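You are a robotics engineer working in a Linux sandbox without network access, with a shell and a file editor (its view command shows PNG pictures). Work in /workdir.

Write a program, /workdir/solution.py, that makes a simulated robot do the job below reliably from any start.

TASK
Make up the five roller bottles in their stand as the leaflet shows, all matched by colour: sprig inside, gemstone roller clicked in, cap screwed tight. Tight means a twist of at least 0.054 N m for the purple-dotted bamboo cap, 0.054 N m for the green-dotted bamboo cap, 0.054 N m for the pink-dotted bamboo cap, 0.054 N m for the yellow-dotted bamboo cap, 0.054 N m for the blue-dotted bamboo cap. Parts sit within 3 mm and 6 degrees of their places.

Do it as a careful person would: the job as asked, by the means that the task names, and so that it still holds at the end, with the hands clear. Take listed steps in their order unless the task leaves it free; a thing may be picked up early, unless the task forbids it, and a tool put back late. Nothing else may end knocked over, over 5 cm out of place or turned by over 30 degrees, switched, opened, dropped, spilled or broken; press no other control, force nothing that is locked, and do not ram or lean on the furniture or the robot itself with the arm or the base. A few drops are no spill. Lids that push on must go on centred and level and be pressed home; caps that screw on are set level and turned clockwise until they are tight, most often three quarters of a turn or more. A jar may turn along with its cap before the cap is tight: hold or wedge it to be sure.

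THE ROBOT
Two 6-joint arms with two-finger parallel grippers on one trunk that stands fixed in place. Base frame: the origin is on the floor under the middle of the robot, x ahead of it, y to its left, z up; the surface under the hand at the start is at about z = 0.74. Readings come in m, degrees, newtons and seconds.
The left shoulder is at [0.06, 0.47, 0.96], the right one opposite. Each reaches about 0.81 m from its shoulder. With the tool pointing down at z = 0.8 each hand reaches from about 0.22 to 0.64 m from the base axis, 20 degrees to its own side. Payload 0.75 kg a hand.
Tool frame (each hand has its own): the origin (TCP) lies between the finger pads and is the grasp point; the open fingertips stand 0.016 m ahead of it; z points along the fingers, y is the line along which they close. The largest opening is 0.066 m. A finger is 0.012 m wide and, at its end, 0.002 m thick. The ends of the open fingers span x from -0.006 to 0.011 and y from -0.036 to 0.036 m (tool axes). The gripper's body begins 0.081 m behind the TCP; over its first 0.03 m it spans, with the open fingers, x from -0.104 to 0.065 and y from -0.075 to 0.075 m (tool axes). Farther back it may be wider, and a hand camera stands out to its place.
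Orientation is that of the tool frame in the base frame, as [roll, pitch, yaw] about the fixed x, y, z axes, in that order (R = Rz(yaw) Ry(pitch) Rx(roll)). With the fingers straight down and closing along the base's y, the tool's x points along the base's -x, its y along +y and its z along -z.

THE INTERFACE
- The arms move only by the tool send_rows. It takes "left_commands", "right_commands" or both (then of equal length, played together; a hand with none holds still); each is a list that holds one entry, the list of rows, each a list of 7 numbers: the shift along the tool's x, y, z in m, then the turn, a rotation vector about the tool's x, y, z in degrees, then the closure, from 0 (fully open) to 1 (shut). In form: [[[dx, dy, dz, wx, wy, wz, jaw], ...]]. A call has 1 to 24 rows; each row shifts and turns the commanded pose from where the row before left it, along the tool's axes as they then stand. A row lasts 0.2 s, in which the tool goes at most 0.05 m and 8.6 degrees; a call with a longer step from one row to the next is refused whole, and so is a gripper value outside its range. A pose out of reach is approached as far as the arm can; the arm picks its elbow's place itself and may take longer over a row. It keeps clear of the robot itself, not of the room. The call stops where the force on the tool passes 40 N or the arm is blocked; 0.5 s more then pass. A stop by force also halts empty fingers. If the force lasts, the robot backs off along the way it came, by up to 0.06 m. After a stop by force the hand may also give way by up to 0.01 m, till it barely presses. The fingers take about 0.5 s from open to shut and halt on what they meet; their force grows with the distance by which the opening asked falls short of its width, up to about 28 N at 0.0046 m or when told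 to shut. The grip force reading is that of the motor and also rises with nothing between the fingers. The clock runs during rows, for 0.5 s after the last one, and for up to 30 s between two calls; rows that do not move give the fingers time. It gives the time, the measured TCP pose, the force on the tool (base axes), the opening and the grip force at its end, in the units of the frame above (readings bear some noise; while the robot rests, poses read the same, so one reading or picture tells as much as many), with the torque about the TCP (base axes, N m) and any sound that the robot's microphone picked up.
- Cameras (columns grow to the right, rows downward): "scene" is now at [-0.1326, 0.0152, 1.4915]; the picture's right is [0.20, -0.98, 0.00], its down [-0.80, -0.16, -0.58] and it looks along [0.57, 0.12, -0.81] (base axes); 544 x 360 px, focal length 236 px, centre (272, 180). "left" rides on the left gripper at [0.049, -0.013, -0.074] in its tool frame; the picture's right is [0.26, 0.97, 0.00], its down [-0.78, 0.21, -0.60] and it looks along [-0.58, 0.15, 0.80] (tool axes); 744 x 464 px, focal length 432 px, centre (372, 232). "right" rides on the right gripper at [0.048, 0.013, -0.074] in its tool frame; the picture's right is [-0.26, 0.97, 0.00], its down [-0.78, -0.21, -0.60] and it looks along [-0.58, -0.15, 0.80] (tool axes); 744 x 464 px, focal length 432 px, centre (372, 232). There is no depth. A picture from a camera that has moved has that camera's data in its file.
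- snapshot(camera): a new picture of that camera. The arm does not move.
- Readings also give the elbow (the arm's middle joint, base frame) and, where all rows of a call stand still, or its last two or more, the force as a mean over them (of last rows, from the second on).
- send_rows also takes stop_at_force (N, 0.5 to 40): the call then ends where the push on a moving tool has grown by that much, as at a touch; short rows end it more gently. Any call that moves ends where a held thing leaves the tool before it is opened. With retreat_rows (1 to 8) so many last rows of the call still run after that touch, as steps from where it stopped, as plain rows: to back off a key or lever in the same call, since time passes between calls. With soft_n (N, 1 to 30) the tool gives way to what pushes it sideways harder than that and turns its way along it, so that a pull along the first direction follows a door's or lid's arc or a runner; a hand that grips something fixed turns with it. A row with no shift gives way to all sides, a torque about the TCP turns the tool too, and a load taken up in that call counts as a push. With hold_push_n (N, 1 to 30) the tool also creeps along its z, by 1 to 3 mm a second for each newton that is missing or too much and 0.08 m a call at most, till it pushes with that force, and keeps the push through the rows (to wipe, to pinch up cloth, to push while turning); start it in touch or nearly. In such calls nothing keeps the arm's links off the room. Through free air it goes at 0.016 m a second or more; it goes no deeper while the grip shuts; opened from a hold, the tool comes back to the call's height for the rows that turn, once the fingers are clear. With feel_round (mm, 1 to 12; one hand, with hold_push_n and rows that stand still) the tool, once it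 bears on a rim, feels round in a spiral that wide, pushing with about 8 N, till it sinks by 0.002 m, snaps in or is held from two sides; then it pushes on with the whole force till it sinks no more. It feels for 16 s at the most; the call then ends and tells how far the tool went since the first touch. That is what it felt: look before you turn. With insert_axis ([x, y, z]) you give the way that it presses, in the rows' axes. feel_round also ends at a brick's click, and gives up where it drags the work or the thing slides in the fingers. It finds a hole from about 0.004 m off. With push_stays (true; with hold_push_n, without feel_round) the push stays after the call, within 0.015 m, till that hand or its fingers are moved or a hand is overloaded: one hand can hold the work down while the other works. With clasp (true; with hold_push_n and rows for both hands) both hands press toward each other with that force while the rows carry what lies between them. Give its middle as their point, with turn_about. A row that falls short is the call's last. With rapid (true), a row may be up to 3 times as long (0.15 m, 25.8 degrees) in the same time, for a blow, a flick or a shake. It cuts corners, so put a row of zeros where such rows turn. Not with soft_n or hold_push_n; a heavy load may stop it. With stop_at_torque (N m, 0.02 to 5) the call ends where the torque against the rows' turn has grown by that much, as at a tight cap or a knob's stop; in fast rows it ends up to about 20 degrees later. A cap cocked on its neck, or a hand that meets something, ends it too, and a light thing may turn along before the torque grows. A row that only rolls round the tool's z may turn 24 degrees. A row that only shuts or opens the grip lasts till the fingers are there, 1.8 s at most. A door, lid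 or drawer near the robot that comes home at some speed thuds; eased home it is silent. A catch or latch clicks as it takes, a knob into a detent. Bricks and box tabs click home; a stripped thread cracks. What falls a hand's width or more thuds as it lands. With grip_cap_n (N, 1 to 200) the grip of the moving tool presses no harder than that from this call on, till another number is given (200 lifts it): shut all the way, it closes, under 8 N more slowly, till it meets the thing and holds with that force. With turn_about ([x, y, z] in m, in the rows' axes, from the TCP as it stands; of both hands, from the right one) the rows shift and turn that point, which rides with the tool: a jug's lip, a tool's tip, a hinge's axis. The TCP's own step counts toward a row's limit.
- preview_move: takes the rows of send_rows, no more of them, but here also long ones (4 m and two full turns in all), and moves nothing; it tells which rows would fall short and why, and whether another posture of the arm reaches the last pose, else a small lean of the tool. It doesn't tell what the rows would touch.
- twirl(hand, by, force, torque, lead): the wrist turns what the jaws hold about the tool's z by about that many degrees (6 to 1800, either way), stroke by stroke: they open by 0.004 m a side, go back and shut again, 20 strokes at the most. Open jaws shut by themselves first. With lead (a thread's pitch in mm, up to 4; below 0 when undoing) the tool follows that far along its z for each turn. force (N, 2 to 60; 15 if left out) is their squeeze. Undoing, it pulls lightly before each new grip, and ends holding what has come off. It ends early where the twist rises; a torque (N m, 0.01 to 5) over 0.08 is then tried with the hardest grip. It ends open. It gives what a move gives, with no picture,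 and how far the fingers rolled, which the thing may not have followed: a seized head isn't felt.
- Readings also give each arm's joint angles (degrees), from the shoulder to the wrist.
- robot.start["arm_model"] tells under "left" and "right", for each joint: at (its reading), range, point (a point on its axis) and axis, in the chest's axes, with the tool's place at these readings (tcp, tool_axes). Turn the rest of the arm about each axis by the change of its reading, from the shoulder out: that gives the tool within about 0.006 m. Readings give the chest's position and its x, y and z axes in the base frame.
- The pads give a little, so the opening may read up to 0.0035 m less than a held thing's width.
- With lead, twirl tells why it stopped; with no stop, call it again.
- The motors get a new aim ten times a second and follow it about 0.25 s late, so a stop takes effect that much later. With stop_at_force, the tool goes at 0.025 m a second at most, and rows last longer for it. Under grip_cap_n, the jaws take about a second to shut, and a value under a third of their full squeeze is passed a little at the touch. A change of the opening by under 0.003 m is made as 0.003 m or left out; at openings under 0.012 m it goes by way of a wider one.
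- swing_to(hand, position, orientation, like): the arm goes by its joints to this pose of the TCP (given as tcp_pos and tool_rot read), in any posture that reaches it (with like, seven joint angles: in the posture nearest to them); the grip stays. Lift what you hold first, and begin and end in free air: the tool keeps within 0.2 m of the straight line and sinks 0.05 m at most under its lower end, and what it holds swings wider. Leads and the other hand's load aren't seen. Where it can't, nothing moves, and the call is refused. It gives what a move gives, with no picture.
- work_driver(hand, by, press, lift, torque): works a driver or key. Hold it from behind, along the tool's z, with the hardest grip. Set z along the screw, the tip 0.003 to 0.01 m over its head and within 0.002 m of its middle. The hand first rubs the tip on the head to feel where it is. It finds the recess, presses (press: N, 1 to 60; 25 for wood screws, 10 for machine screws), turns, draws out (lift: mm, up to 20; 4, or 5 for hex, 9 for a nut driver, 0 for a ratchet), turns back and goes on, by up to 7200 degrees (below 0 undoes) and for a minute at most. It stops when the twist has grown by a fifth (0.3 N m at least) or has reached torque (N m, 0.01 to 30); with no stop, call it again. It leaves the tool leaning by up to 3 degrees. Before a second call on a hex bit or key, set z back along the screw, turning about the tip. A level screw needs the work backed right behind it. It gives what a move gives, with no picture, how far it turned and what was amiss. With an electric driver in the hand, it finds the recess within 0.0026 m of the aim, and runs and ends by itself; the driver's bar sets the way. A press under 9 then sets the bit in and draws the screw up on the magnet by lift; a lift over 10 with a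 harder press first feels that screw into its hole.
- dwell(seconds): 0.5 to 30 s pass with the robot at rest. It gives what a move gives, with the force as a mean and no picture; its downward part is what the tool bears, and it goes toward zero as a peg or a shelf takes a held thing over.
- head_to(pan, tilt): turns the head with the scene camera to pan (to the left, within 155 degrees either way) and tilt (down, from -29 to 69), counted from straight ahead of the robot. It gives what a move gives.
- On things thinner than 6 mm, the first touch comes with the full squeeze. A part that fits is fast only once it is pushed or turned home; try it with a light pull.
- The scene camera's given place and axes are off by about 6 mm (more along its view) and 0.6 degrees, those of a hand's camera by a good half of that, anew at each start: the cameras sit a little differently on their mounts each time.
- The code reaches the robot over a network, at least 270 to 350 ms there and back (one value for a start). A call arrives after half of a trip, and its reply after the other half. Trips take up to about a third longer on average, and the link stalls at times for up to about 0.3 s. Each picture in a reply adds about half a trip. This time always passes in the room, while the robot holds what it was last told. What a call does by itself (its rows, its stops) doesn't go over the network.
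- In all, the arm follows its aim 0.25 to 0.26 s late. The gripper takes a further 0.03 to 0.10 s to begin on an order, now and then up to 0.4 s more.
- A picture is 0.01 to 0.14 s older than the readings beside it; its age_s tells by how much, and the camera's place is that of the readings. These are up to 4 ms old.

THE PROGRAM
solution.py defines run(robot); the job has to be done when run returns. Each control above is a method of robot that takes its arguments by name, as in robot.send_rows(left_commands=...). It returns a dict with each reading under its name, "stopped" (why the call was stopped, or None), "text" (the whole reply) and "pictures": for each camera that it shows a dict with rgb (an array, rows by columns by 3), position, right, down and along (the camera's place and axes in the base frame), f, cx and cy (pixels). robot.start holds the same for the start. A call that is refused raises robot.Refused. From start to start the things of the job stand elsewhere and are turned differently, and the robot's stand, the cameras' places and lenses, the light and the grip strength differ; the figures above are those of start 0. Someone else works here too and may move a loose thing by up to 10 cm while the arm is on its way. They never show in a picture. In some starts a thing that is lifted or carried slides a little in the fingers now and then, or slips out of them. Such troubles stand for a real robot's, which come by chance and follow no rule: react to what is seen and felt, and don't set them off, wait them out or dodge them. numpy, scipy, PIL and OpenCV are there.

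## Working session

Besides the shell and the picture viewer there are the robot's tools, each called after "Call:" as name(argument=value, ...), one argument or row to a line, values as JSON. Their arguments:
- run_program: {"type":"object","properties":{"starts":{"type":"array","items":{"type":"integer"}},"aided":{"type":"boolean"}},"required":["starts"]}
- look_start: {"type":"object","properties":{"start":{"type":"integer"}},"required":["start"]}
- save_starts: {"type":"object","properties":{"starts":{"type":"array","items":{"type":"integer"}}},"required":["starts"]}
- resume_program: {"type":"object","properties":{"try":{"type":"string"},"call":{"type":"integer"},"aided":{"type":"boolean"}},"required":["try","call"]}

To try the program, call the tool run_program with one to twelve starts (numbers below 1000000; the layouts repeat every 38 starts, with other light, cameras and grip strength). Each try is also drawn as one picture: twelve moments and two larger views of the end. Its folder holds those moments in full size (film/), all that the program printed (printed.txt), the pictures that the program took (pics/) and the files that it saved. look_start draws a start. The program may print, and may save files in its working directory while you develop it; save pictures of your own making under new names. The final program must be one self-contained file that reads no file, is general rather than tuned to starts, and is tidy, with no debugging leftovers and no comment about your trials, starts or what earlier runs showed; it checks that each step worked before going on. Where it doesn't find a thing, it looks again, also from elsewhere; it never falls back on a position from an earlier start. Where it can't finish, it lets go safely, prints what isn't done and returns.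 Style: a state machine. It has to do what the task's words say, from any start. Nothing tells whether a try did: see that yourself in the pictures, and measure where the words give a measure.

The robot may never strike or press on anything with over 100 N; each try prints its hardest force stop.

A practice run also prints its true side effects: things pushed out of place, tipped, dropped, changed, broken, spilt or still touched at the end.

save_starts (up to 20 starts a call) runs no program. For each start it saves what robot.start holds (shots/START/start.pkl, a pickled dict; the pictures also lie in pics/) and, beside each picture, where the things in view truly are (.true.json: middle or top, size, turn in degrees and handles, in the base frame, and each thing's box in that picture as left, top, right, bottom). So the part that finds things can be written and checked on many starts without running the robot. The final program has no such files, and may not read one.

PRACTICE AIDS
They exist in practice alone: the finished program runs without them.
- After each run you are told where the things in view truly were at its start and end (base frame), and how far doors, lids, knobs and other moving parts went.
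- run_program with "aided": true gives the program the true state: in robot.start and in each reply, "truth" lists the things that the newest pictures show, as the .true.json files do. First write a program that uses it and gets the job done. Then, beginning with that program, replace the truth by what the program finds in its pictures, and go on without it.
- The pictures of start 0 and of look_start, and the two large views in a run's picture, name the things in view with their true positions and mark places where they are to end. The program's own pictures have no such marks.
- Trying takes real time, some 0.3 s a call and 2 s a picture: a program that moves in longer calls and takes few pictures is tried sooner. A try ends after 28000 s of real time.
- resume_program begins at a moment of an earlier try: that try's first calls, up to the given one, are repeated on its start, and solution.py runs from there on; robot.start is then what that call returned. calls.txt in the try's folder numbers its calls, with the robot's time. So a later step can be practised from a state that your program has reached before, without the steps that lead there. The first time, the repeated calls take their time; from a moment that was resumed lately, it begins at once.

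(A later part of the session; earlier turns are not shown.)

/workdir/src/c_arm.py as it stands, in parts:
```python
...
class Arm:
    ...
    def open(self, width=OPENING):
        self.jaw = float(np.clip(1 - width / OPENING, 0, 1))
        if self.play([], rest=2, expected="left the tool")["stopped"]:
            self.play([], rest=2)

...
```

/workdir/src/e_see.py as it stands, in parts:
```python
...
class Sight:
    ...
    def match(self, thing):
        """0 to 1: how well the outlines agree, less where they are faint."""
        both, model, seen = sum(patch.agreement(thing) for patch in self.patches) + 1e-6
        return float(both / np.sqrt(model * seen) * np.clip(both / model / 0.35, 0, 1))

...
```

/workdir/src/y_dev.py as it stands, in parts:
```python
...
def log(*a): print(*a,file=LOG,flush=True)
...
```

```bash
cd /workdir; for r in runs/031_start* runs/045_start*; do echo $r $(tail -1 $r/log.txt) $(stat -c %y $r/solution.py | cut -c6-16) $(stat -c %y $r/log.txt | cut -c6-16); done; grep -n "TROUBLE\|ASTRAY\|MOVED" runs/045_start*/log.txt | cut -c1-230
```

```text
runs/031_start0 END 2003 t=4310 12-28 04:30 12-28 05:57
runs/031_start10 END 2530 t=5143 12-28 04:30 12-28 05:57
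runs/031_start2 END 2311 t=4735 12-28 04:30 12-28 05:57
runs/031_start3 END 2118 t=3982 12-28 04:30 12-28 05:57
runs/031_start4 END 2601 t=4168 12-28 04:30 12-28 05:57
runs/031_start5 END 2292 t=3967 12-28 04:30 12-28 05:57
runs/031_start6 END 2601 t=3406 12-28 04:30 12-28 05:57
runs/031_start7 END 2408 t=4823 12-28 04:30 12-28 05:57
runs/031_start8 END 530 t=1047 12-28 04:30 12-28 05:57
runs/031_start9 END 1865 t=3012 12-28 04:30 12-28 05:57
runs/045_start2 END 2745 t=4550 12-28 09:08 12-28 10:24
runs/045_start22 END 2606 t=4399 12-28 09:08 12-28 10:22
runs/045_start5 END 2482 t=3943 12-28 09:08 12-28 10:14
runs/045_start2/log.txt:37:84  TROUBLE the stand isn't where it was | w 22.1 [44.3 -79.7 196.9] [57.1 49.9 35.7 -5.7 76.   1.8]
runs/045_start2/log.txt:98:243  TROUBLE it doesn't go in | w 22.3 [54.8 -12.9 109.9] [ 50.5  42.9  64.9   1.1  58.1 -14. ]
runs/045_start2/log.txt:246:678  TROUBLE the stand isn't where it was | w 4.7 [40.2 -81.8 253.6] [57.5 43.8 37.7 -5.8 74.1  2. ]
runs/045_start2/log.txt:275:808  TROUBLE the fingers didn't get hold of it | w 11.0 [-72.9 134.3 63.6] [  43.6   32.6   96.9   14.7   70.3 -138.2]
runs/045_start2/log.txt:415:1216  TROUBLE the stand isn't where it was | w 13.1 [37.7 -91.2 209.3] [ 62.5  36.4  62.9 -38.4  80.5 -83.5]
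runs/045_start2/log.txt:451:1360  TROUBLE the stand isn't where it was | w 13.0 [38.3 39.8 213.2] [  62.3   40.7   54.7  -22.6   52.6 -137.8]
runs/045_start2/log.txt:617:1840  MOVED heather roller bottle since 1839 [44.0 3.0 50.0] -> [38.0 3.0 52.0] 9
runs/045_start2/log.txt:618:1840  MOVED amethyst roller ball since 1839 [44.0 96.0 97.0] -> [39.0 96.0 99.0] 3
runs/045_start2/log.txt:619:1840  MOVED jade roller ball since 1839 [45.0 50.0 97.0] -> [40.0 50.0 99.0] 3
runs/045_start2/log.txt:620:1840  MOVED citrine roller ball since 1839 [45.0 -43.0 97.0] -> [40.0 -43.0 99.0] 3
runs/045_start2/log.txt:624:1843  MOVED heather roller bottle since 1842 [39.0 3.0 52.0] -> [45.0 3.0 50.0] 0
runs/045_start2/log.txt:625:1851  MOVED heather roller bottle since 1850 [45.0 3.0 50.0] -> [50.0 5.0 51.0] 9
runs/045_start2/log.txt:629:1854  MOVED heather roller bottle since 1853 [49.0 5.0 51.0] -> [43.0 2.0 50.0] 1
runs/045_start2/log.txt:661:1947  MOVED blue-dotted bamboo cap since 1619 [-2.0 -199.0 12.0] -> [70.0 -278.0 11.0] 90
runs/045_start2/log.txt:673:1993  MOVED lavender roller bottle since 1992 [44.0 96.0 50.0] -> [38.0 98.0 52.0] 11
runs/045_start2/log.txt:674:1993  MOVED jade roller ball since 1992 [45.0 50.0 97.0] -> [40.0 50.0 99.0] 3
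runs/045_start2/log.txt:675:1993  MOVED pink-dotted bamboo cap since 1992 [44.0 3.0 97.0] -> [39.0 3.0 99.0] 3
runs/045_start2/log.txt:679:1996  MOVED lavender roller bottle since 1995 [38.0 98.0 52.0] -> [44.0 96.0 50.0] 1
runs/045_start2/log.txt:680:2005  MOVED lavender roller bottle since 2004 [44.0 96.0 51.0] -> [50.0 94.0 52.0] 10
runs/045_start2/log.txt:681:2005  MOVED jade roller ball since 2004 [44.0 50.0 97.0] -> [49.0 50.0 98.0] 3
runs/045_start2/log.txt:682:2005  MOVED pink-dotted bamboo cap since 2004 [43.0 3.0 97.0] -> [49.0 3.0 99.0] 3
runs/045_start2/log.txt:685:2008  MOVED lavender roller bottle since 2007 [52.0 96.0 52.0] -> [45.0 97.0 54.0] 1
runs/045_start2/log.txt:686:2008  MOVED jade roller ball since 2007 [52.0 50.0 99.0] -> [45.0 50.0 97.0] 0
runs/045_start2/log.txt:687:2008  MOVED pink-dotted bamboo cap since 2007 [51.0 3.0 99.0] -> [44.0 3.0 97.0] 0
runs/045_start2/log.txt:688:2010  MOVED lavender roller bottle since 2009 [45.0 97.0 55.0] -> [45.0 96.0 50.0] 0
runs/045_start2/log.txt:689:2015  MOVED lavender roller bottle since 2014 [44.0 96.0 50.0] -> [38.0 98.0 52.0] 11
runs/045_start2/log.txt:693:2018  MOVED lavender roller bottle since 2017 [39.0 98.0 51.0] -> [43.0 96.0 50.0] 1
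runs/045_start2/log.txt:741:2195  MOVED rosemary roller bottle since 2194 [42.0 50.0 50.0] -> [36.0 51.0 52.0] 10
runs/045_start2/log.txt:742:2195  MOVED purple-dotted bamboo cap since 2194 [43.0 96.0 97.0] -> [38.0 96.0 99.0] 3
runs/045_start2/log.txt:743:2195  MOVED pink-dotted bamboo cap since 2194 [42.0 3.0 97.0] -> [37.0 3.0 99.0] 3
runs/045_start2/log.txt:744:2195  MOVED citrine roller ball since 2194 [44.0 -42.0 97.0] -> [39.0 -42.0 99.0] 3
runs/045_start2/log.txt:745:2195  MOVED lapis roller ball since 2194 [44.0 -88.0 97.0] -> [39.0 -88.0 99.0] 3
runs/045_start2/log.txt:748:2198  MOVED rosemary roller bottle since 2197 [36.0 51.0 52.0] -> [42.0 51.0 50.0] 1
runs/045_start2/log.txt:749:2204  MOVED rosemary roller bottle since 2203 [41.0 51.0 50.0] -> [45.0 53.0 51.0] 9
runs/045_start2/log.txt:752:2207  MOVED rosemary roller bottle since 2206 [46.0 54.0 51.0] -> [40.0 50.0 50.0] 1
runs/045_start2/log.txt:753:2214  MOVED rosemary roller bottle since 2213 [41.0 50.0 50.0] -> [35.0 51.0 52.0] 10
runs/045_start2/log.txt:756:2217  MOVED rosemary roller bottle since 2216 [34.0 51.0 52.0] -> [41.0 51.0 50.0] 1
runs/045_start2/log.txt:757:2224  MOVED rosemary roller bottle since 2223 [40.0 51.0 51.0] -> [45.0 53.0 51.0] 10
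runs/045_start2/log.txt:760:2227  MOVED rosemary roller bottle since 2226 [46.0 55.0 52.0] -> [41.0 51.0 51.0] 1
runs/045_start2/log.txt:761:2227  MOVED purple-dotted bamboo cap since 2226 [44.0 97.0 99.0] -> [40.0 96.0 97.0] 0
runs/045_start2/log.txt:762:2227  MOVED pink-dotted bamboo cap since 2226 [45.0 5.0 99.0] -> [41.0 4.0 97.0] 0
runs/045_start2/log.txt:763:2233  MOVED rosemary roller bottle since 2232 [41.0 50.0 50.0] -> [33.0 50.0 52.0] 10
runs/045_start2/log.txt:766:2236  MOVED rosemary roller bottle since 2235 [32.0 51.0 52.0] -> [41.0 52.0 50.0] 2
runs/045_start2/log.txt:767:2236  MOVED purple-dotted bamboo cap since 2235 [34.0 96.0 99.0] -> [39.0 97.0 97.0] 0
runs/045_start2/log.txt:768:2236  MOVED pink-dotted bamboo cap since 2235 [35.0 4.0 99.0] -> [40.0 5.0 97.0] 0
runs/045_start2/log.txt:769:2236  MOVED citrine roller ball since 2235 [37.0 -41.0 99.0] -> [42.0 -41.0 97.0] 0
runs/045_start2/log.txt:770:2236  MOVED lapis roller ball since 2235 [38.0 -87.0 99.0] -> [43.0 -86.0 97.0] 0
runs/045_start2/log.txt:771:2245  MOVED rosemary roller bottle since 2244 [40.0 52.0 50.0] -> [46.0 53.0 51.0] 11
runs/045_start2/log.txt:775:2248  MOVED rosemary roller bottle since 2247 [46.0 54.0 52.0] -> [38.0 51.0 50.0] 1
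runs/045_start2/log.txt:776:2250  TROUBLE the cap doesn't get tight | w 30.8 [44.4 44.7 112.1] [49.2 43.1 62.5 -5.1 75.8  0.6]
runs/045_start2/log.txt:792:2328  MOVED rosemary roller bottle since 2327 [39.0 52.0 50.0] -> [33.0 52.0 53.0] 10
runs/045_start2/log.txt:793:2328  MOVED purple-dotted bamboo cap since 2327 [39.0 97.0 97.0] -> [34.0 97.0 100.0] 3
runs/045_start2/log.txt:794:2328  MOVED pink-dotted bamboo cap since 2327 [40.0 5.0 97.0] -> [35.0 5.0 99.0] 3
runs/045_start2/log.txt:795:2328  MOVED citrine roller ball since 2327 [42.0 -41.0 97.0] -> [36.0 -41.0 99.0] 3
runs/045_start2/log.txt:796:2328  MOVED lapis roller ball since 2327 [43.0 -86.0 97.0] -> [38.0 -87.0 99.0] 3
runs/045_start2/log.txt:800:2331  MOVED rosemary roller bottle since 2330 [33.0 51.0 52.0] -> [40.0 51.0 50.0] 1
runs/045_start2/log.txt:804:2340  MOVED rosemary roller bottle since 2339 [43.0 55.0 51.0] -> [38.0 52.0 50.0] 3
runs/045_start2/log.txt:829:2400  TROUBLE it isn't where it was | w 32.8 [65.8 -199.0 55.4] [ 39.4  28.8 123.9   3.  -23.9   2.6]
runs/045_start2/log.txt:840:2429  MOVED blue-dotted bamboo cap since 2428 [70.0 -279.0 11.0] -> [71.0 -279.0 22.0] 91
runs/045_start2/log.txt:842:2430  MOVED blue-dotted bamboo cap since 2429 [71.0 -279.0 22.0] -> [71.0 -280.0 43.0] 91
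runs/045_start2/log.txt:843:2431  MOVED blue-dotted bamboo cap since 2430 [71.0 -280.0 43.0] -> [72.0 -248.0 41.0] 90
runs/045_start2/log.txt:845:2435  MOVED blue-dotted bamboo cap since 2434 [70.0 -245.0 39.0] -> [71.0 -244.0 22.0] 90
runs/045_start2/log.txt:875:2569  MOVED goldenrod roller bottle since 2568 [42.0 -41.0 50.0] -> [36.0 -41.0 52.0] 9
runs/045_start2/log.txt:876:2569  MOVED purple-dotted bamboo cap since 2568 [40.0 97.0 97.0] -> [35.0 97.0 99.0] 3
runs/045_start2/log.txt:877:2569  MOVED green-dotted bamboo cap since 2568 [39.0 51.0 97.0] -> [34.0 51.0 99.0] 3
runs/045_start2/log.txt:878:2569  MOVED pink-dotted bamboo cap since 2568 [41.0 5.0 97.0] -> [36.0 5.0 99.0] 3
runs/045_start2/log.txt:879:2569  MOVED citrine roller ball since 2568 [42.0 -41.0 97.0] -> [28.0 -42.0 99.0] 9
runs/045_start2/log.txt:880:2569  MOVED lapis roller ball since 2568 [44.0 -86.0 97.0] -> [39.0 -86.0 99.0] 3
runs/045_start2/log.txt:884:2572  MOVED goldenrod roller bottle since 2571 [35.0 -42.0 52.0] -> [42.0 -42.0 50.0] 1
runs/045_start2/log.txt:885:2572  MOVED purple-dotted bamboo cap since 2571 [34.0 97.0 99.0] -> [39.0 97.0 97.0] 0
runs/045_start2/log.txt:886:2572  MOVED green-dotted bamboo cap since 2571 [34.0 51.0 99.0] -> [39.0 51.0 97.0] 0
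runs/045_start2/log.txt:887:2572  MOVED pink-dotted bamboo cap since 2571 [35.0 5.0 99.0] -> [40.0 5.0 97.0] 0
runs/045_start2/log.txt:888:2572  MOVED citrine roller ball since 2571 [28.0 -45.0 99.0] -> [42.0 -43.0 97.0] 1
runs/045_start2/log.txt:889:2572  MOVED lapis roller ball since 2571 [38.0 -86.0 99.0] -> [43.0 -86.0 97.0] 0
runs/045_start2/log.txt:890:2580  MOVED citrine roller ball since 2579 [43.0 -41.0 97.0] -> [54.0 -44.0 98.0] 9
runs/045_start2/log.txt:894:2583  MOVED goldenrod roller bottle since 2582 [46.0 -43.0 51.0] -> [41.0 -40.0 50.0] 1
runs/045_start2/log.txt:895:2583  MOVED citrine roller ball since 2582 [52.0 -46.0 98.0] -> [42.0 -40.0 97.0] 1
runs/045_start2/log.txt:931:2705  MOVED cornflower roller bottle since 2704 [43.0 -87.0 50.0] -> [37.0 -88.0 52.0] 9
runs/045_start2/log.txt:935:2708  MOVED cornflower roller bottle since 2707 [37.0 -88.0 52.0] -> [43.0 -87.0 50.0] 1
runs/045_start2/log.txt:936:2714  MOVED cornflower roller bottle since 2713 [43.0 -86.0 50.0] -> [48.0 -87.0 51.0] 8
runs/045_start2/log.txt:940:2717  MOVED cornflower roller bottle since 2716 [47.0 -87.0 52.0] -> [41.0 -85.0 50.0] 3
runs/045_start2/log.txt:941:2717  MOVED purple-dotted bamboo cap since 2716 [44.0 97.0 99.0] -> [39.0 97.0 97.0] 0
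runs/045_start22/log.txt:37:83  TROUBLE the stand isn't where it was | w 22.2 [44.4 -86.5 188.9] [51.3 52.  34.3  2.2 67.1  2.8]
runs/045_start22/log.txt:75:177  TROUBLE the stand isn't where it was | w 22.0 [41.0 -40.4 188.8] [49.  50.  35.7  2.  77.7  3.5]
runs/045_start22/log.txt:106:258  TROUBLE there is no way to take it | w 66.0 [208.9 178.0 101.1] [12.6 49.  64.3 51.2 51.  82.8]
runs/045_start22/log.txt:226:598  TROUBLE the stand isn't where it was | w 6.0 [40.3 -43.5 250.1] [49.3 40.9 42.9  1.8 70.5  3.2]
runs/045_start22/log.txt:276:752  TROUBLE the stand isn't where it was | w 6.3 [39.0 -86.2 246.3] [51.7 41.6 45.6  1.9 57.6  2.9]
runs/045_start22/log.txt:421:1201  MOVED lapis roller ball since 1183 [-89.0 -4.0 7.0] -> [-30.0 29.0 7.0] 94
runs/045_start22/log.txt:430:1218  ASTRAY [ 56.7  12.9 117.9  30.2  -1.6 -27.5] leg [ 56.9  34.3 118.7   4.7 -23.5  -0.9] [ 56.9  13.1 117.2  68.2  -1.8 -64.7] [-86.6 -78.4 169.1]
runs/045_start22/log.txt:513:1455  TROUBLE the stand isn't where it was | w 13.0 [29.0 44.8 213.0] [  59.9   45.5   48.3  -25.8   50.8 -138.1]
runs/045_start22/log.txt:596:1686  ASTRAY [ 56.6  12.4 117.9  11.1  -0.5  -8.4] leg [ 56.5  34.2 119.    2.9 -23.    0.5] [ 56.5  12.7 117.3 102.2  -0.9 -99. ] [-88.1 -79.3 170.4]
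runs/045_start22/log.txt:652:1867  MOVED goldenrod roller bottle since 1866 [40.0 -42.0 50.0] -> [35.0 -41.0 51.0] 8
runs/045_start22/log.txt:653:1867  MOVED citrine roller ball since 1866 [40.0 -42.0 97.0] -> [29.0 -38.0 98.0] 8
runs/045_start22/log.txt:657:1870  MOVED goldenrod roller bottle since 1869 [35.0 -40.0 51.0] -> [41.0 -44.0 50.0] 0
runs/045_start22/log.txt:658:1870  MOVED citrine roller ball since 1869 [29.0 -37.0 97.0] -> [41.0 -43.0 97.0] 0
runs/045_start22/log.txt:659:1878  MOVED goldenrod roller bottle since 1877 [39.0 -44.0 50.0] -> [44.0 -46.0 51.0] 9
runs/045_start22/log.txt:660:1878  MOVED citrine roller ball since 1877 [39.0 -44.0 97.0] -> [50.0 -49.0 97.0] 9
runs/045_start22/log.txt:664:1881  MOVED goldenrod roller bottle since 1880 [44.0 -46.0 51.0] -> [39.0 -42.0 50.0] 1
runs/045_start22/log.txt:665:1881  MOVED citrine roller ball since 1880 [49.0 -50.0 98.0] -> [39.0 -43.0 97.0] 1
runs/045_start22/log.txt:672:1894  MOVED yellow-dotted bamboo cap since 1879 [49.0 -51.0 98.0] -> [39.0 -42.0 97.0] 0
runs/045_start22/log.txt:700:1997  MOVED heather roller bottle since 1996 [39.0 2.0 50.0] -> [32.0 4.0 52.0] 10
runs/045_start22/log.txt:701:1997  MOVED yellow-dotted bamboo cap since 1996 [39.0 -43.0 97.0] -> [34.0 -43.0 99.0] 3
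runs/045_start22/log.txt:705:2000  MOVED heather roller bottle since 1999 [34.0 3.0 51.0] -> [39.0 3.0 50.0] 0
runs/045_start22/log.txt:706:2007  MOVED heather roller bottle since 2006 [39.0 2.0 50.0] -> [43.0 5.0 51.0] 9
runs/045_start22/log.txt:710:2010  MOVED heather roller bottle since 2009 [43.0 5.0 51.0] -> [37.0 3.0 50.0] 2
runs/045_start22/log.txt:744:2136  MOVED cornflower roller bottle since 2135 [39.0 -90.0 50.0] -> [34.0 -91.0 51.0] 9
runs/045_start22/log.txt:748:2139  MOVED cornflower roller bottle since 2138 [35.0 -93.0 51.0] -> [40.0 -90.0 50.0] 1
runs/045_start22/log.txt:752:2148  MOVED cornflower roller bottle since 2147 [43.0 -93.0 51.0] -> [39.0 -89.0 50.0] 0
runs/045_start22/log.txt:786:2254  MOVED rosemary roller bottle since 2253 [38.0 48.0 50.0] -> [32.0 49.0 52.0] 10
runs/045_start22/log.txt:787:2254  MOVED pink-dotted bamboo cap since 2253 [38.0 2.0 97.0] -> [33.0 2.0 99.0] 3
runs/045_start22/log.txt:788:2254  MOVED yellow-dotted bamboo cap since 2253 [38.0 -43.0 97.0] -> [33.0 -43.0 99.0] 3
runs/045_start22/log.txt:792:2257  MOVED rosemary roller bottle since 2256 [33.0 49.0 52.0] -> [38.0 49.0 50.0] 0
runs/045_start22/log.txt:793:2263  MOVED rosemary roller bottle since 2262 [38.0 48.0 50.0] -> [43.0 50.0 51.0] 9
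runs/045_start22/log.txt:797:2266  MOVED rosemary roller bottle since 2265 [43.0 51.0 51.0] -> [37.0 47.0 50.0] 1
runs/045_start22/log.txt:822:2324  ASTRAY [ 58.9  17.3 112.7  42.1  -2.9 -36.4] leg [ 58.9  36.9 113.    6.3 -22.    0.2] [ 58.9  16.8 111.8  90.8  -2.2 -84.5] [-87.7 -23.3 163.0]
runs/045_start22/log.txt:823:2325  ASTRAY [ 58.7  15.9 112.5  56.7  -1.5 -51. ] leg [ 58.9  17.3 112.7  42.1  -2.9 -36.4] [ 58.9   9.3 107.2  -5.2  11.3  10.8] [-88.5 -23.6 174.5]
runs/045_start22/log.txt:824:2327  ASTRAY [ 58.7  15.3 112.3  69.2  -1.2 -63.2] leg [ 58.7  15.7 112.4  62.1  -1.4 -56.2] [ 58.7   9.3 107.6  -1.7  10.2   7.6] [-88.5 -24.2 180.0]
runs/045_start22/log.txt:825:2327  TROUBLE the arm didn't get where it was sent | w 22.0 [-88.5 -24.2 180.0] [ 58.7  15.3 112.3  69.2  -1.2 -63.2]
runs/045_start22/log.txt:839:2376  ASTRAY [ 58.6  23.8 110.2  26.7  -1.5 -20.7] leg [ 58.9  36.1 110.    7.6 -13.1  -1.5] [ 58.9  14.3 105.5  -3.1  13.2   9. ] [-86.5 -27.7 116.6]
runs/045_start22/log.txt:840:2377  ASTRAY [ 58.6  23.4 110.1  31.7  -0.8 -25.5] leg [ 58.6  23.8 110.2  26.7  -1.5 -20.7] [ 58.6  14.3 105.8   0.3  12.4   5.7] [-87.4 -28.2 119.7]
runs/045_start22/log.txt:841:2379  ASTRAY [ 58.6  21.8 110.   33.9  -0.3 -27.8] leg [ 58.6  23.  110.1  32.8  -0.5 -26.9] [ 58.6  14.3 105.8   2.2  12.4   3.8] [-86.7 -30.0 134.3]
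runs/045_start22/log.txt:842:2379  TROUBLE the arm didn't get where it was sent | w 22.0 [-86.7 -30.0 134.3] [ 58.6  21.8 110.   33.9  -0.3 -27.8]
runs/045_start22/log.txt:847:2397  ASTRAY [ 58.8  20.5 112.3  25.9  -1.  -20.7] leg [ 58.9  30.9 113.1   8.2 -12.3  -2.3] [ 58.9  19.7 111.9 -55.3   0.9  61.1] [-92.9 -21.4 132.4]
runs/045_start22/log.txt:848:2398  ASTRAY [ 58.7  20.  112.2  29.2  -0.5 -23.7] leg [ 58.8  20.5 112.3  25.9  -1.  -20.7] [ 58.8  19.5 112.  -10.    0.3  15.3] [-93.1 -21.9 136.4]
runs/045_start22/log.txt:858:2426  ASTRAY [ 58.5  24.6 110.1  28.7  -1.6 -22.9] leg [ 59.1  35.8 109.6   9.3 -12.   -3.1] [ 59.1  14.6 104.9  -3.8  14.    9.7] [-85.2 -26.7 110.2]
runs/045_start22/log.txt:859:2427  ASTRAY [ 58.5  24.  110.1  34.4  -1.4 -28.7] leg [ 58.5  24.6 110.1  28.7  -1.6 -22.9] [ 58.5  14.4 105.4   0.1  13.4   5.7] [-85.1 -27.2 115.3]
runs/045_start22/log.txt:860:2429  ASTRAY [ 58.5  23.2 110.   42.8  -0.6 -37. ] leg [ 58.5  23.5 110.   39.   -1.2 -33.2] [ 58.5  14.4 105.7   0.3  12.3   5.5] [-86.4 -27.8 121.2]
runs/045_start22/log.txt:861:2429  TROUBLE the arm didn't get where it was sent | w 21.7 [-86.4 -27.8 121.2] [ 58.5  23.2 110.   42.8  -0.6 -37. ]
runs/045_start22/log.txt:866:2447  ASTRAY [ 58.9  24.4 111.   27.1  -1.2 -21.2] leg [ 58.9  30.7 111.4  10.8  -7.8  -4.4] [ 58.9  19.9 109.9 -10.    4.7  16.3] [-92.5 -24.0 105.4]
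runs/045_start22/log.txt:867:2448  ASTRAY [ 58.9  24.  110.9  29.4  -0.8 -23.4] leg [ 58.9  24.4 111.   27.1  -1.2 -21.2] [ 58.9  20.  109.8  -1.2   4.4   7.1] [-92.8 -24.4 108.4]
runs/045_start22/log.txt:877:2472  ASTRAY [ 59.4  23.6 110.2  77.5  -3.2 -71.1] leg [ 59.2  36.  110.   14.  -13.   -6.7] [  59.2   17.4  107.5  166.    -9.9 -159.1] [-86.8 -27.6 117.7]
runs/045_start22/log.txt:896:2563  MOVED lavender roller bottle since 2562 [38.0 94.0 50.0] -> [32.0 94.0 52.0] 10
runs/045_start22/log.txt:900:2566  MOVED lavender roller bottle since 2565 [33.0 94.0 51.0] -> [39.0 94.0 50.0] 0
runs/045_start22/log.txt:904:2576  MOVED lavender roller bottle since 2575 [44.0 94.0 52.0] -> [37.0 95.0 50.0] 1
runs/045_start22/log.txt:905:2576  MOVED blue-dotted bamboo cap since 2575 [43.0 -89.0 99.0] -> [38.0 -89.0 97.0] 0
runs/045_start5/log.txt:37:82  TROUBLE the stand isn't where it was | w 22.0 [47.4 -85.7 192.6] [50.6 53.5 33.7 -8.7 56.3 19.9]
runs/045_start5/log.txt:75:180  TROUBLE the stand isn't where it was | w 21.8 [45.3 -44.2 190.6] [45.4 50.4 36.8  3.3 64.2  2.5]
runs/045_start5/log.txt:274:704  TROUBLE the stand isn't where it was | w 6.2 [43.1 -41.7 250.7] [45.5 40.6 46.3  2.9 56.1  3.2]
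runs/045_start5/log.txt:325:859  TROUBLE the stand isn't where it was | w 6.2 [30.2 -74.1 244.7] [48.2 46.6 36.2  3.1 60.5  2.6]
runs/045_start5/log.txt:355:986  TROUBLE the fingers didn't get hold of it | w 11.6 [-74.3 133.9 65.2] [ 49.5  40.4  80.6 -17.2  74.4 139.5]
runs/045_start5/log.txt:639:1786  MOVED goldenrod roller bottle since 1785 [41.0 -42.0 50.0] -> [36.0 -40.0 51.0] 9
runs/045_start5/log.txt:643:1789  MOVED goldenrod roller bottle since 1788 [35.0 -41.0 52.0] -> [42.0 -43.0 50.0] 1
runs/045_start5/log.txt:644:1797  MOVED goldenrod roller bottle since 1796 [41.0 -43.0 50.0] -> [45.0 -45.0 51.0] 9
runs/045_start5/log.txt:648:1800  MOVED goldenrod roller bottle since 1799 [43.0 -46.0 51.0] -> [40.0 -41.0 50.0] 1
runs/045_start5/log.txt:677:1860  ASTRAY [ 55.9  18.5 109.1  -5.   -1.3   9.8] leg [ 56.3  37.5 110.4   1.2 -21.7   3.2] [ 56.3  18.3 109.1  36.1  -1.1 -31.6] [-109.1 -24.6 168.1]
runs/045_start5/log.txt:697:1960  MOVED heather roller bottle since 1959 [40.0 4.0 50.0] -> [36.0 1.0 51.0] 9
runs/045_start5/log.txt:701:1963  MOVED heather roller bottle since 1962 [36.0 0.0 51.0] -> [40.0 5.0 50.0] 1
runs/045_start5/log.txt:702:1972  MOVED heather roller bottle since 1971 [40.0 4.0 50.0] -> [44.0 6.0 51.0] 9
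runs/045_start5/log.txt:706:1975  MOVED heather roller bottle since 1974 [44.0 7.0 51.0] -> [38.0 6.0 50.0] 3
runs/045_start5/log.txt:740:2094  MOVED cornflower roller bottle since 2093 [39.0 -89.0 50.0] -> [33.0 -88.0 52.0] 10
runs/045_start5/log.txt:741:2094  MOVED amethyst roller ball since 2093 [41.0 95.0 97.0] -> [36.0 95.0 99.0] 3
runs/045_start5/log.txt:742:2094  MOVED jade roller ball since 2093 [40.0 49.0 97.0] -> [35.0 49.0 99.0] 3
runs/045_start5/log.txt:743:2094  MOVED pink-dotted bamboo cap since 2093 [40.0 4.0 97.0] -> [35.0 4.0 99.0] 3
runs/045_start5/log.txt:744:2094  MOVED yellow-dotted bamboo cap since 2093 [40.0 -41.0 97.0] -> [35.0 -41.0 99.0] 3
runs/045_start5/log.txt:748:2097  MOVED cornflower roller bottle since 2096 [32.0 -89.0 53.0] -> [39.0 -89.0 50.0] 0
runs/045_start5/log.txt:749:2097  MOVED amethyst roller ball since 2096 [35.0 95.0 99.0] -> [41.0 95.0 97.0] 0
runs/045_start5/log.txt:750:2097  MOVED jade roller ball since 2096 [34.0 49.0 99.0] -> [40.0 49.0 97.0] 0
runs/045_start5/log.txt:751:2097  MOVED pink-dotted bamboo cap since 2096 [33.0 4.0 100.0] -> [40.0 4.0 97.0] 0
runs/045_start5/log.txt:752:2097  MOVED yellow-dotted bamboo cap since 2096 [33.0 -41.0 100.0] -> [39.0 -42.0 97.0] 0
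runs/045_start5/log.txt:753:2103  MOVED cornflower roller bottle since 2102 [39.0 -88.0 51.0] -> [43.0 -91.0 51.0] 9
runs/045_start5/log.txt:757:2106  MOVED cornflower roller bottle since 2105 [42.0 -91.0 51.0] -> [38.0 -87.0 50.0] 1
runs/045_start5/log.txt:778:2156  MOVED blue-dotted bamboo cap since 1984 [-23.0 -134.0 12.0] -> [39.0 -88.0 97.0] 0
runs/045_start5/log.txt:802:2252  MOVED rosemary roller bottle since 2251 [41.0 52.0 50.0] -> [33.0 52.0 53.0] 10
runs/045_start5/log.txt:803:2252  MOVED amethyst roller ball since 2251 [41.0 96.0 97.0] -> [35.0 97.0 99.0] 4
runs/045_start5/log.txt:804:2252  MOVED pink-dotted bamboo cap since 2251 [40.0 5.0 97.0] -> [34.0 5.0 100.0] 4
runs/045_start5/log.txt:805:2252  MOVED yellow-dotted bamboo cap since 2251 [40.0 -40.0 97.0] -> [33.0 -40.0 100.0] 4
runs/045_start5/log.txt:806:2252  MOVED blue-dotted bamboo cap since 2251 [39.0 -87.0 97.0] -> [33.0 -87.0 100.0] 4
runs/045_start5/log.txt:808:2253  MOVED amethyst roller ball since 2252 [35.0 97.0 99.0] -> [41.0 97.0 97.0] 0
runs/045_start5/log.txt:809:2253  MOVED pink-dotted bamboo cap since 2252 [34.0 5.0 100.0] -> [39.0 5.0 98.0] 0
runs/045_start5/log.txt:810:2253  MOVED yellow-dotted bamboo cap since 2252 [33.0 -40.0 100.0] -> [39.0 -40.0 98.0] 0
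runs/045_start5/log.txt:811:2253  MOVED blue-dotted bamboo cap since 2252 [33.0 -87.0 100.0] -> [38.0 -87.0 98.0] 0
runs/045_start5/log.txt:814:2255  MOVED rosemary roller bottle since 2254 [36.0 52.0 51.0] -> [41.0 52.0 50.0] 0
runs/045_start5/log.txt:815:2264  MOVED rosemary roller bottle since 2263 [40.0 50.0 52.0] -> [45.0 53.0 51.0] 9
runs/045_start5/log.txt:819:2267  MOVED rosemary roller bottle since 2266 [45.0 54.0 51.0] -> [39.0 50.0 50.0] 1
runs/045_start5/log.txt:844:2333  ASTRAY [ 56.9  17.9 108.7  38.5  -0.2 -32.2] leg [ 57.3  37.7 110.1   8.3 -21.7  -1.5] [ 57.3  15.3 107.  -13.6   4.1  20.1] [-120.4 -33.6 175.2]
runs/045_start5/log.txt:864:2439  MOVED lavender roller bottle since 2438 [41.0 98.0 50.0] -> [35.0 99.0 52.0] 11
runs/045_start5/log.txt:865:2439  MOVED green-dotted bamboo cap since 2438 [41.0 51.0 97.0] -> [36.0 51.0 99.0] 3
runs/045_start5/log.txt:866:2439  MOVED blue-dotted bamboo cap since 2438 [39.0 -87.0 97.0] -> [35.0 -86.0 99.0] 3
runs/045_start5/log.txt:870:2442  MOVED lavender roller bottle since 2441 [36.0 100.0 51.0] -> [42.0 98.0 50.0] 2
runs/045_start5/log.txt:871:2450  MOVED lavender roller bottle since 2449 [42.0 97.0 50.0] -> [40.0 102.0 51.0] 9
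runs/045_start5/log.txt:875:2453  MOVED lavender roller bottle since 2452 [40.0 102.0 51.0] -> [42.0 96.0 50.0] 2
```

```bash
cd /workdir; sed -n '5,12p;100,150p' runs/045_start22/log.txt | cut -c1-170; sed -n '85,98p' runs/045_start2/log.txt | cut -c1-260
```

```text
64   seen green bottle [97.7 374.1 35.0] [ 0.  0. 10.] m 0.68  err [0.7 0.1 -0.0] tilt 0
64   seen pink bottle [192.0 163.1 2.5] [10.   0.2  0. ] m 0.57  err [1.0 0.1 0.5] tilt 90
64   seen yellow bottle [-40.3 228.3 44.0] [ 0.  0. 10.] m 0.53  err [0.7 0.3 -0.0] tilt 0
64   seen blue bottle [121.2 241.3 44.0] [ 0.  0. 10.] m 0.69  err [0.2 0.3 -0.0] tilt 0
64   seen purple sprig [-75.0 244.0 31.0] [ 0.  0. 10.] m 0.66  err [0.0 -0.0 -0.0] tilt 0
64   seen green sprig [-75.0 136.0 31.0] [ 0.  0. 10.] m 0.48  err [0.0 0.0 -0.0] tilt 0
64   seen pink sprig [-75.0 208.0 31.0] [ 0.  0. 10.] m 0.71  err [0.0 0.0 -0.0] tilt 0
64   seen yellow sprig [-75.0 280.0 31.0] [ 0.  0. 10.] m 0.28  err [0.0 0.0 -0.0] tilt 0
254   seen a cap [77.0 -150.8 11.5] [-4.1  9.1  0. ] m 0.67  err [0.0 1.2 0.5] tilt 90 purple
254   seen a cap [94.5 381.8 2.5] [-7.7  6.4  0. ] m 0.25  err [17.5 533.8 -8.5] tilt 90 purple
254 LOCATE pink bottle t=403
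258   seen pink bottle [191.6 163.2 2.5] [10.   0.2  0. ] m 0.64  err [0.6 0.2 0.5] tilt 90
258 PLAN pink bottle t=413
  plan None
258  TROUBLE there is no way to take it | w 66.0 [208.9 178.0 101.1] [12.6 49.  64.3 51.2 51.  82.8]
258 RECOVER pink bottle t=413
261 LOCATE green bottle t=416
264   seen green bottle [98.0 374.5 35.0] [ 0.  0. 10.] m 0.72  err [1.0 0.5 -0.0] tilt 0
264 PLAN green bottle t=419
  plan ('0.0', 'l25/0+112 q3=75 q5=77', 'open 33.0', 'l25/0-43 q3=86 q5=32', '[45.2 46.2 50.0]', True)
264 PICK green bottle t=419
267   seen green bottle [97.2 375.1 35.0] [ 0.  0. 10.] m 0.68  err [0.2 1.1 -0.0] tilt 0
267   seen green bottle [97.6 374.7 35.0] [ 0.  0. 10.] m 0.67  err [0.6 0.7 -0.0] tilt 0
273   grip w 22.2 f 33.1 miss [-0.3 0.5 -0.5] 
274 INSERT green bottle t=429
278   held m 0.58 moved [0.3 0.7 -0.9] prior  err [1.5 -0.8 0.9] tilt 9 w 22.2 f 32.9
  entry tilt 9 q3 71 seat err [0.2 0.2]
291   lowered [0.0 0.0] z 19.1 1.6/11.1/0 1.2/5.4/1 0.9/3.2/1 0.9/2.2/2 0.8/1.9/-1 1.0/1.8/1 1.2/1.2/1 1.3/0.3/1 0.5/-0.9/0 0.8/-1.3/1 1.3/-2.2/2 1.8/-3.1/3 1.2/-8.9/1
296   lowered [0.0 0.0] z 6.2 0.4/-12.5/-2 0.5/-16.0/-1 0.8/-17.9/1 1.3/-19.6/2 1.0/-21.8/1
300 VERIFY green bottle t=466
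305   stand [39.1 0.5] 0.0 2 ('[39.0 0.0 14.0]', 0.0)
305   seen green bottle [44.0 46.0 50.0] [ 0.  0. 10.] m 0.65  err [1.0 -0.0 -0.0] tilt 0
305   note sprig 0.18
305   height green bottle 6.0
305 LOCATE purple bottle t=470
308   seen purple bottle [28.6 316.6 44.0] [ 0.  0. 10.] m 0.74  err [0.6 0.6 -0.0] tilt 0
308 PLAN purple bottle t=472
  plan ('0.0', 'l25/0+103 q3=92 q5=70', 'open 33.0', 'l25/0-39 q3=95 q5=27', '[44.1 92.5 50.0]', True)
308 PICK purple bottle t=473
311   seen purple bottle [27.9 316.8 44.0] [ 0.  0. 10.] m 0.57  err [-0.1 0.8 -0.0] tilt 0
311   seen purple bottle [28.2 316.8 44.0] [ 0.  0. 10.] m 0.62  err [0.2 0.8 -0.0] tilt 0
318   grip w 22.2 f 32.9 miss [-1.2 0.1 -0.5] 
319 INSERT purple bottle t=483
322   held m 0.53 moved [-0.2 1.0 -0.1] prior  err [1.1 -0.4 0.0] tilt 10 w 22.2 f 32.5
  entry tilt 9 q3 81 seat err [0.1 0.5]
335   lowered [0.0 0.0] z 21.2 0.7/12.9/1 1.1/5.9/1 0.7/2.7/-0 0.7/2.8/0 0.7/2.8/0 0.4/2.8/-0 2.1/-0.0/-1 0.7/-0.3/0 0.6/-1.5/2 0.3/-1.8/1 0.0/-2.2/2 0.8/-3.6/2 0.5/-6.8/
340   lowered [0.0 0.0] z 6.2 0.7/-13.8/-2 0.9/-17.3/-0 0.5/-19.9/0 0.2/-21.2/1 0.9/-21.8/4
344 VERIFY purple bottle t=520
349   stand [39.0 0.5] 0.8 2 ('[38.0 0.0 14.0]', 1.0)
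349   seen purple bottle [43.0 91.9 50.0] [ 0.  0. 10.] m 0.60  err [1.0 -0.1 -0.0] tilt 0
349   note sprig 0.15
349   height purple bottle 6.0
349 LOCATE blue bottle t=524
352   seen blue bottle [122.6 242.4 44.0] [ 0.  0. 10.] m 0.73  err [0.6 0.4 -0.0] tilt 0
355   seen blue bottle [122.5 242.5 44.0] [ 0.  0. 10.] m 0.70  err [0.5 0.5 -0.0] tilt 0
355 PLAN blue bottle t=530
  plan ('0.5', 'l35/0+74 q3=62 q5=80', 'open 33.0', 'l35/0-52 q3=61 q5=32', '[45.3 -91.4 50.0]', True)
355 PICK blue bottle t=530
360   seen blue bottle [122.8 243.2 44.0] [ 0.  0. 10.] m 0.76  err [0.8 1.2 -0.0] tilt 0
  plan ('0.0', 'l25/0-51 q3=93 q5=30', 'open 33.0', 'l25/0-62 q3=83 q5=35', '[45.5 1.0 50.0]', True)
206 PICK pink bottle t=323
211   seen pink bottle [100.4 101.8 44.0] [ 0.  0. 10.] m 0.76  err [0.4 -0.2 -0.0] tilt 0
211   seen pink bottle [100.6 102.1 44.0] [ 0.  0. 10.] m 0.72  err [0.6 0.1 -0.0] tilt 0
220   grip w 22.3 f 23.0 miss [0.4 -0.1 0.4] 
221 INSERT pink bottle t=338
224   held m 0.61 moved [-0.7 2.4 -9.2] prior  err [0.8 -1.7 9.3] tilt 8 w 22.5 f 23.2
  entry tilt 9 q3 66 seat err [0.5 -0.0]
226   lowered [0.0 0.0] z 36.4 5.1/11.5/1 4.4/8.4/10
231   lowered [1.6 1.2] z 36.3 0.7/10.8/-1 3.6/8.2/5 3.4/8.2/6 3.2/8.3/6
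234   lowered [-1.6 -1.2] z 36.3 0.6/11.4/-0 2.9/8.3/6
238   lowered [-1.2 1.6] z 35.8 0.6/11.2/-2 3.2/8.3/4 4.8/7.8/7
242   lowered [1.2 -1.6] z 34.8 0.5/11.7/-1 2.8/7.5/4 4.1/6.8/7
243  TROUBLE it doesn't go in | w 22.3 [54.8 -12.9 109.9] [ 50.5  42.9  64.9   1.1  58.1 -14. ]
```

```bash
cd /workdir; cat > t56.py <<'EOF'
import re,glob,sys,numpy as np
for f in sorted(sum((glob.glob(f'runs/{r}_start*/log.txt') for r in sys.argv[1:]),[])):
    st=''
    for l in open(f):
        m=re.match(r'\d+ (INSERT|SET_DOWN) (\w+ \w+)',l)
        if m: st=m[1]+' '+m[2]
        m=re.match(r'(\d+)\s+held m ([\d.-]+) moved \[(.*?)\] prior\s+err \[(.*?)\] tilt (\d+)(.*)',l)
        if m:
            mv=np.array(m[3].split(),float);e=np.array(m[4].split(),float)
            if (np.linalg.norm(mv)>2.8 or np.linalg.norm(e)>3.5) and 'old' not in m[6] and 'sprig' not in st: print(f[5:16],m[1],st,m[2],'moved',mv,'err',e,m[5],m[6])
EOF
python t56.py 031 045 | cut -c1-170; sed -n 150,200p runs/045_start22/log.txt | grep -A3 "pink bottle" | cut -c1-150 | head -30
```

```text
045_start2/ 88 SET_DOWN blue bottle 0.73 moved [-1.7 -2.3 -1.7] err [-0.9  0.9 -0.4] 0  w 22.1 f 22.7
045_start2/ 224 INSERT pink bottle 0.61 moved [-0.7  2.4 -9.2] err [ 0.8 -1.7  9.3] 8  w 22.5 f 23.2
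045_start2/ 248 SET_DOWN pink bottle 0.67 moved [-3.4  4.5 -3.3] err [ 3.1 -5.   8.7] 12  w 22.3 f 23.0
045_start2/ 279 SET_DOWN green bottle 0.72 moved [-2.4  1.  -2.8] err [-1.   2.6  0.8] 90  w 22.1 f 23.2
045_start2/ 314 INSERT green bottle 0.65 moved [ 5.4 -2.  -2.5] err [-0.4 -1.3  2.4] 9  w 22.0 f 22.8
045_start2/ 408 INSERT blue bottle 0.54 moved [ 1.3 -2.6 -1.8] err [-0.6 -0.   0.4] 3  w 22.1 f 23.2
045_start2/ 482 SET_DOWN pink bottle 0.70 moved [ 0.4  3.7 -2.6] err [1.6 0.7 0.4] 91  w 22.3 f 23.0
045_start2/ 515 INSERT pink bottle 0.61 moved [ 3.   1.7 -1.4] err [ 1.  -1.2  0.9] 10  w 22.0 f 22.8
045_start2/ 1642 SET_DOWN a cap 0.30 moved [ 0.2 -0.2  0.1] err [ 49.8 -29.8  22.4] 0  pink-d w 22.0 f 22.9
045_start2/ 1672 SET_DOWN a cap 0.20 moved [ 0.3 -0.2  0.1] err [ 47.3 -30.   21.2] 0  pink-d w 21.8 f 22.7
045_start2/ 1700 SET_DOWN a cap 0.19 moved [ 0.1 -0.2 -0. ] err [ 48.8 -30.2  23.2] 0  pink-d w 21.8 f 23.0
045_start2/ 1726 SET_DOWN a cap 0.16 moved [ 0.4 -0.   0.2] err [ 48.6 -28.8  24.5] 0  pink-d w 21.8 f 23.1
045_start2/ 2627 INSERT blue cap 0.81 moved [-1.8  2.6  0.5] err [ 2.2 -3.3 -0.8] 2  w 21.8 f 22.8
045_start22 81 INSERT blue bottle 0.51 moved [ 0.7 -2.8 -1.3] err [ 1.  -0.   0.6] 10  w 22.2 f 32.9
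045_start22 86 SET_DOWN blue bottle 0.67 moved [ 1.2  6.8 -3.5] err [-0.1  1.1  0.4] 2  w 22.2 f 33.5
045_start22 175 INSERT yellow bottle 0.60 moved [ 1.7 -1.3 -2.8] err [ 1.1 -0.4  0.1] 9  w 22.0 f 33.4
045_start22 180 SET_DOWN yellow bottle 0.60 moved [-0.9  2.1 -2.3] err [0.8 1.1 0.8] 1  w 22.0 f 32.8
045_start22 482 SET_DOWN pink bottle 0.64 moved [-0.5  1.6 -4.9] err [ 0.3  0.3 -0.7] 90  w 22.0 f 33.2
045_start22 532 INSERT pink bottle 0.68 moved [ 2.8  1.7 -4. ] err [2.  0.2 3.3] 10  w 22.0 f 32.8
045_start22 1784 INSERT yellow cap 0.07 moved [-2.   6.3  0.3] err [ 0.7  0.4 -0.3] 0  w 21.7 f 32.7
045_start5/ 80 INSERT blue bottle 0.57 moved [2.8 1.4 0.5] err [ 0.7 -0.9 -0.9] 10  w 22.0 f 33.3
045_start5/ 86 SET_DOWN blue bottle 0.59 moved [ 3.2  1.4 -0.4] err [ 1.2 -0.1 -1.2] 1  w 22.0 f 33.0
045_start5/ 184 SET_DOWN yellow bottle 0.61 moved [-0.3  3.9 -1.9] err [ 0.9  0.5 -0.2] 1  w 21.8 f 32.9
045_start5/ 620 SET_DOWN blue bottle 0.66 moved [-1.4  0.1 -5.5] err [ 0.1 -0.2 -1.1] 90  w 22.2 f 32.9
045_start5/ 655 INSERT blue bottle 0.62 moved [ 5.6 -1.6 -4.1] err [1.2 1.7 1.8] 10  w 21.8 f 33.0
453 LOCATE pink bottle t=662
458   seen pink bottle [191.9 163.5 2.5] [10.   0.2  0. ] m 0.62  err [0.9 0.5 0.5] tilt 90
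463   seen pink bottle [191.9 163.1 2.5] [10.   0.2  0. ] m 0.59  err [0.9 0.1 0.5] tilt 90
463 PLAN pink bottle t=672
  plan ('8.7', 'lS105/1-10 q3=60 q5=46', 'open 33.0', 'lS105/1+0 q3=65 q5=76', '[70.0 210.0 11.5]', False)
463 PICK pink bottle t=673
470   seen pink bottle [192.2 162.9 2.5] [10.   0.3  0. ] m 0.64  err [1.2 -0.1 0.5] tilt 90
470   seen pink bottle [192.1 163.2 2.5] [10.   0.2  0. ] m 0.63  err [1.1 0.2 0.5] tilt 90
477   grip w 22.2 f 33.3 miss [-0.0 -0.0 -0.7] 
478 SET_DOWN pink bottle t=689
482   held m 0.64 moved [-0.5 1.6 -4.9] prior  err [0.3 0.3 -0.7] tilt 90 w 22.0 f 33.2
498 LOCATE pink bottle t=716
501   seen pink bottle [71.9 213.3 11.5] [-6.2  7.8  0. ] m 0.54  err [-0.1 2.3 0.5] tilt 90
504   seen pink bottle [72.1 213.0 11.5] [-6.2  7.8  0. ] m 0.51  err [0.1 2.0 0.5] tilt 90
504 PLAN pink bottle t=722
  plan ('2.8', 'l45/0+0 q3=121 q5=-28', 'open 33.0', 'l45/0+13 q3=67 q5=59', '[42.8 1.0 50.0]', True)
504 PICK pink bottle t=723
```

```bash
cd /workdir; awk '$1>=1615 && $1<=1760 || /^  plan/ && f {print} $1>=1615 && $1<=1760 {f=1} $1>1760 && $1+0==$1 {f=0}' runs/045_start2/log.txt | cut -c1-170 | head -70
```

```text
1615 VERIFY green roller t=2394
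1620   stand [40.3 2.9] -0.0 3 ('[40.0 3.0 14.0]', 0.0)
1620   seen green bottle [46.6 49.5 50.0] [ 0.  0. 10.] m 0.64  err [0.6 0.5 -0.0] tilt 0
1620   seen green roller [46.6 49.4 96.6] [ 0.  0. 10.] m 0.51  err [0.6 0.4 -0.4] tilt 0
1620   height green roller 85.6
1620 LOCATE a cap t=2403
1624   seen purple cap [61.0 -177.8 11.5] [ 9.6 -2.9  0. ] m 0.83  err [0.0 0.2 -0.5] tilt 90
1624 LOCATE a cap t=2410
1629   seen a cap [-1.8 -198.5 11.5] [  0.1 -10.    0. ] m 0.60  err [0.2 0.5 -0.5] tilt 90 (old) blue-d
1629 PLAN a cap t=2416
  plan ('4.2', 'r75/1+0 q3=106 q5=35', 'open 33.0', 'r75/1+0 q3=109 q5=26', '[70.0 -280.0 11.5]', False)
1629 PICK a cap t=2416
1633   seen a cap [-1.7 -198.9 11.5] [  0. -10.   0.] m 0.57  err [0.3 0.1 -0.5] tilt 90 (old) blue-d
1633   seen a cap [-1.7 -198.9 11.5] [  0.2 -10.    0. ] m 0.58  err [0.3 0.1 -0.5] tilt 90 (old) blue-d
1637   grip w 22.0 f 23.1 miss [0.3 1.3 0.1] 
1638 SET_DOWN a cap t=2429
1642   held m 0.30 moved [0.2 -0.2 0.1] prior  err [49.8 -29.8 22.4] tilt 0 pink-d w 22.0 f 22.9
1657 LOCATE a cap t=2454
1660   seen a cap [70.5 -279.5 11.5] [-8.3 -5.5  0. ] m 0.61  err [50.5 -29.5 -3.5] tilt 0 pink-d
1660 PLAN a cap t=2457
  plan ('3.7', 'r90/1+0 q3=94 q5=49', 'open 33.0', 'r90/1+0 q3=94 q5=49', '[70.0 -280.0 11.5]', False)
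1660 PICK a cap t=2458
1663   seen a cap [70.3 -279.6 11.5] [-8.6 -5.2  0. ] m 0.62  err [50.3 -29.6 -3.5] tilt 0 pink-d
1663   seen a cap [70.5 -279.6 11.5] [-8.6 -5.1  0. ] m 0.62  err [50.5 -29.6 -3.5] tilt 0 pink-d
1667   grip w 21.8 f 23.4 miss [0.9 -0.6 0.4] 
1668 SET_DOWN a cap t=2468
1672   held m 0.20 moved [0.3 -0.2 0.1] prior  err [47.3 -30.0 21.2] tilt 0 pink-d w 21.8 f 22.7
1685 LOCATE a cap t=2486
1688   seen a cap [70.1 -280.2 11.5] [-8.6 -5.1  0. ] m 0.60  err [50.1 -30.2 -3.5] tilt 0 pink-d
1688 PLAN a cap t=2489
  plan ('3.7', 'r90/1+0 q3=94 q5=49', 'open 33.0', 'r90/1+0 q3=94 q5=49', '[70.0 -280.0 11.5]', False)
1688 PICK a cap t=2489
1691   seen a cap [69.9 -280.1 11.5] [-8.6 -5.1  0. ] m 0.60  err [49.9 -30.1 -3.5] tilt 0 pink-d
1691   seen a cap [69.9 -280.1 11.5] [-8.6 -5.1  0. ] m 0.61  err [49.9 -30.1 -3.5] tilt 0 pink-d
1695   grip w 21.8 f 23.2 miss [0.3 0.0 -0.3] 
1696 SET_DOWN a cap t=2500
1700   held m 0.19 moved [0.1 -0.2 -0.0] prior  err [48.8 -30.2 23.2] tilt 0 pink-d w 21.8 f 23.0
1710 LOCATE a cap t=2515
1713   seen a cap [69.4 -281.1 11.5] [-8.5 -5.3  0. ] m 0.59  err [49.4 -31.1 -3.5] tilt 0 pink-d
1713 PLAN a cap t=2518
  plan ('3.7', 'r90/1+0 q3=94 q5=49', 'open 33.0', 'r90/1+0 q3=94 q5=49', '[70.0 -280.0 11.5]', False)
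1713 PICK a cap t=2518
1716   seen a cap [69.5 -281.2 11.5] [-8.6 -5.   0. ] m 0.61  err [49.5 -31.2 -3.5] tilt 0 pink-d
1716   seen a cap [69.5 -281.3 11.5] [-8.6 -5.1  0. ] m 0.60  err [49.5 -31.3 -3.5] tilt 0 pink-d
1721   grip w 21.8 f 22.9 miss [0.3 0.3 0.1] 
1722 SET_DOWN a cap t=2527
1726   held m 0.16 moved [0.4 -0.0 0.2] prior  err [48.6 -28.8 24.5] tilt 0 pink-d w 21.8 f 23.1
1739 LOCATE pink cap t=2547
1742   seen pink cap [20.6 -249.5 15.0] [ 0.  0. 10.] m 0.76  err [0.6 0.5 -0.0] tilt 0
1742 PLAN pink cap t=2550
  plan ('0.1', 'r38/1-58 q3=92 q5=67', 'open 33.0', 'r38/1+66 q3=80 q5=27', '[45.3 2.9 102.0]', True)
1742 PICK pink cap t=2550
1745   seen pink cap [20.0 -249.6 15.0] [ 0.  0. 10.] m 0.80  err [-0.0 0.4 -0.0] tilt 0
1745   seen pink cap [20.1 -249.5 15.0] [ 0.  0. 10.] m 0.77  err [0.1 0.5 -0.0] tilt 0
1753   grip w 22.3 f 23.4 miss [-0.2 0.5 -0.2] 
1754 INSERT pink cap t=2562
1759   held m 0.81 moved [-0.1 -0.1 -0.0] prior  err [0.2 0.9 0.0] tilt 1 w 22.3 f 23.1
```

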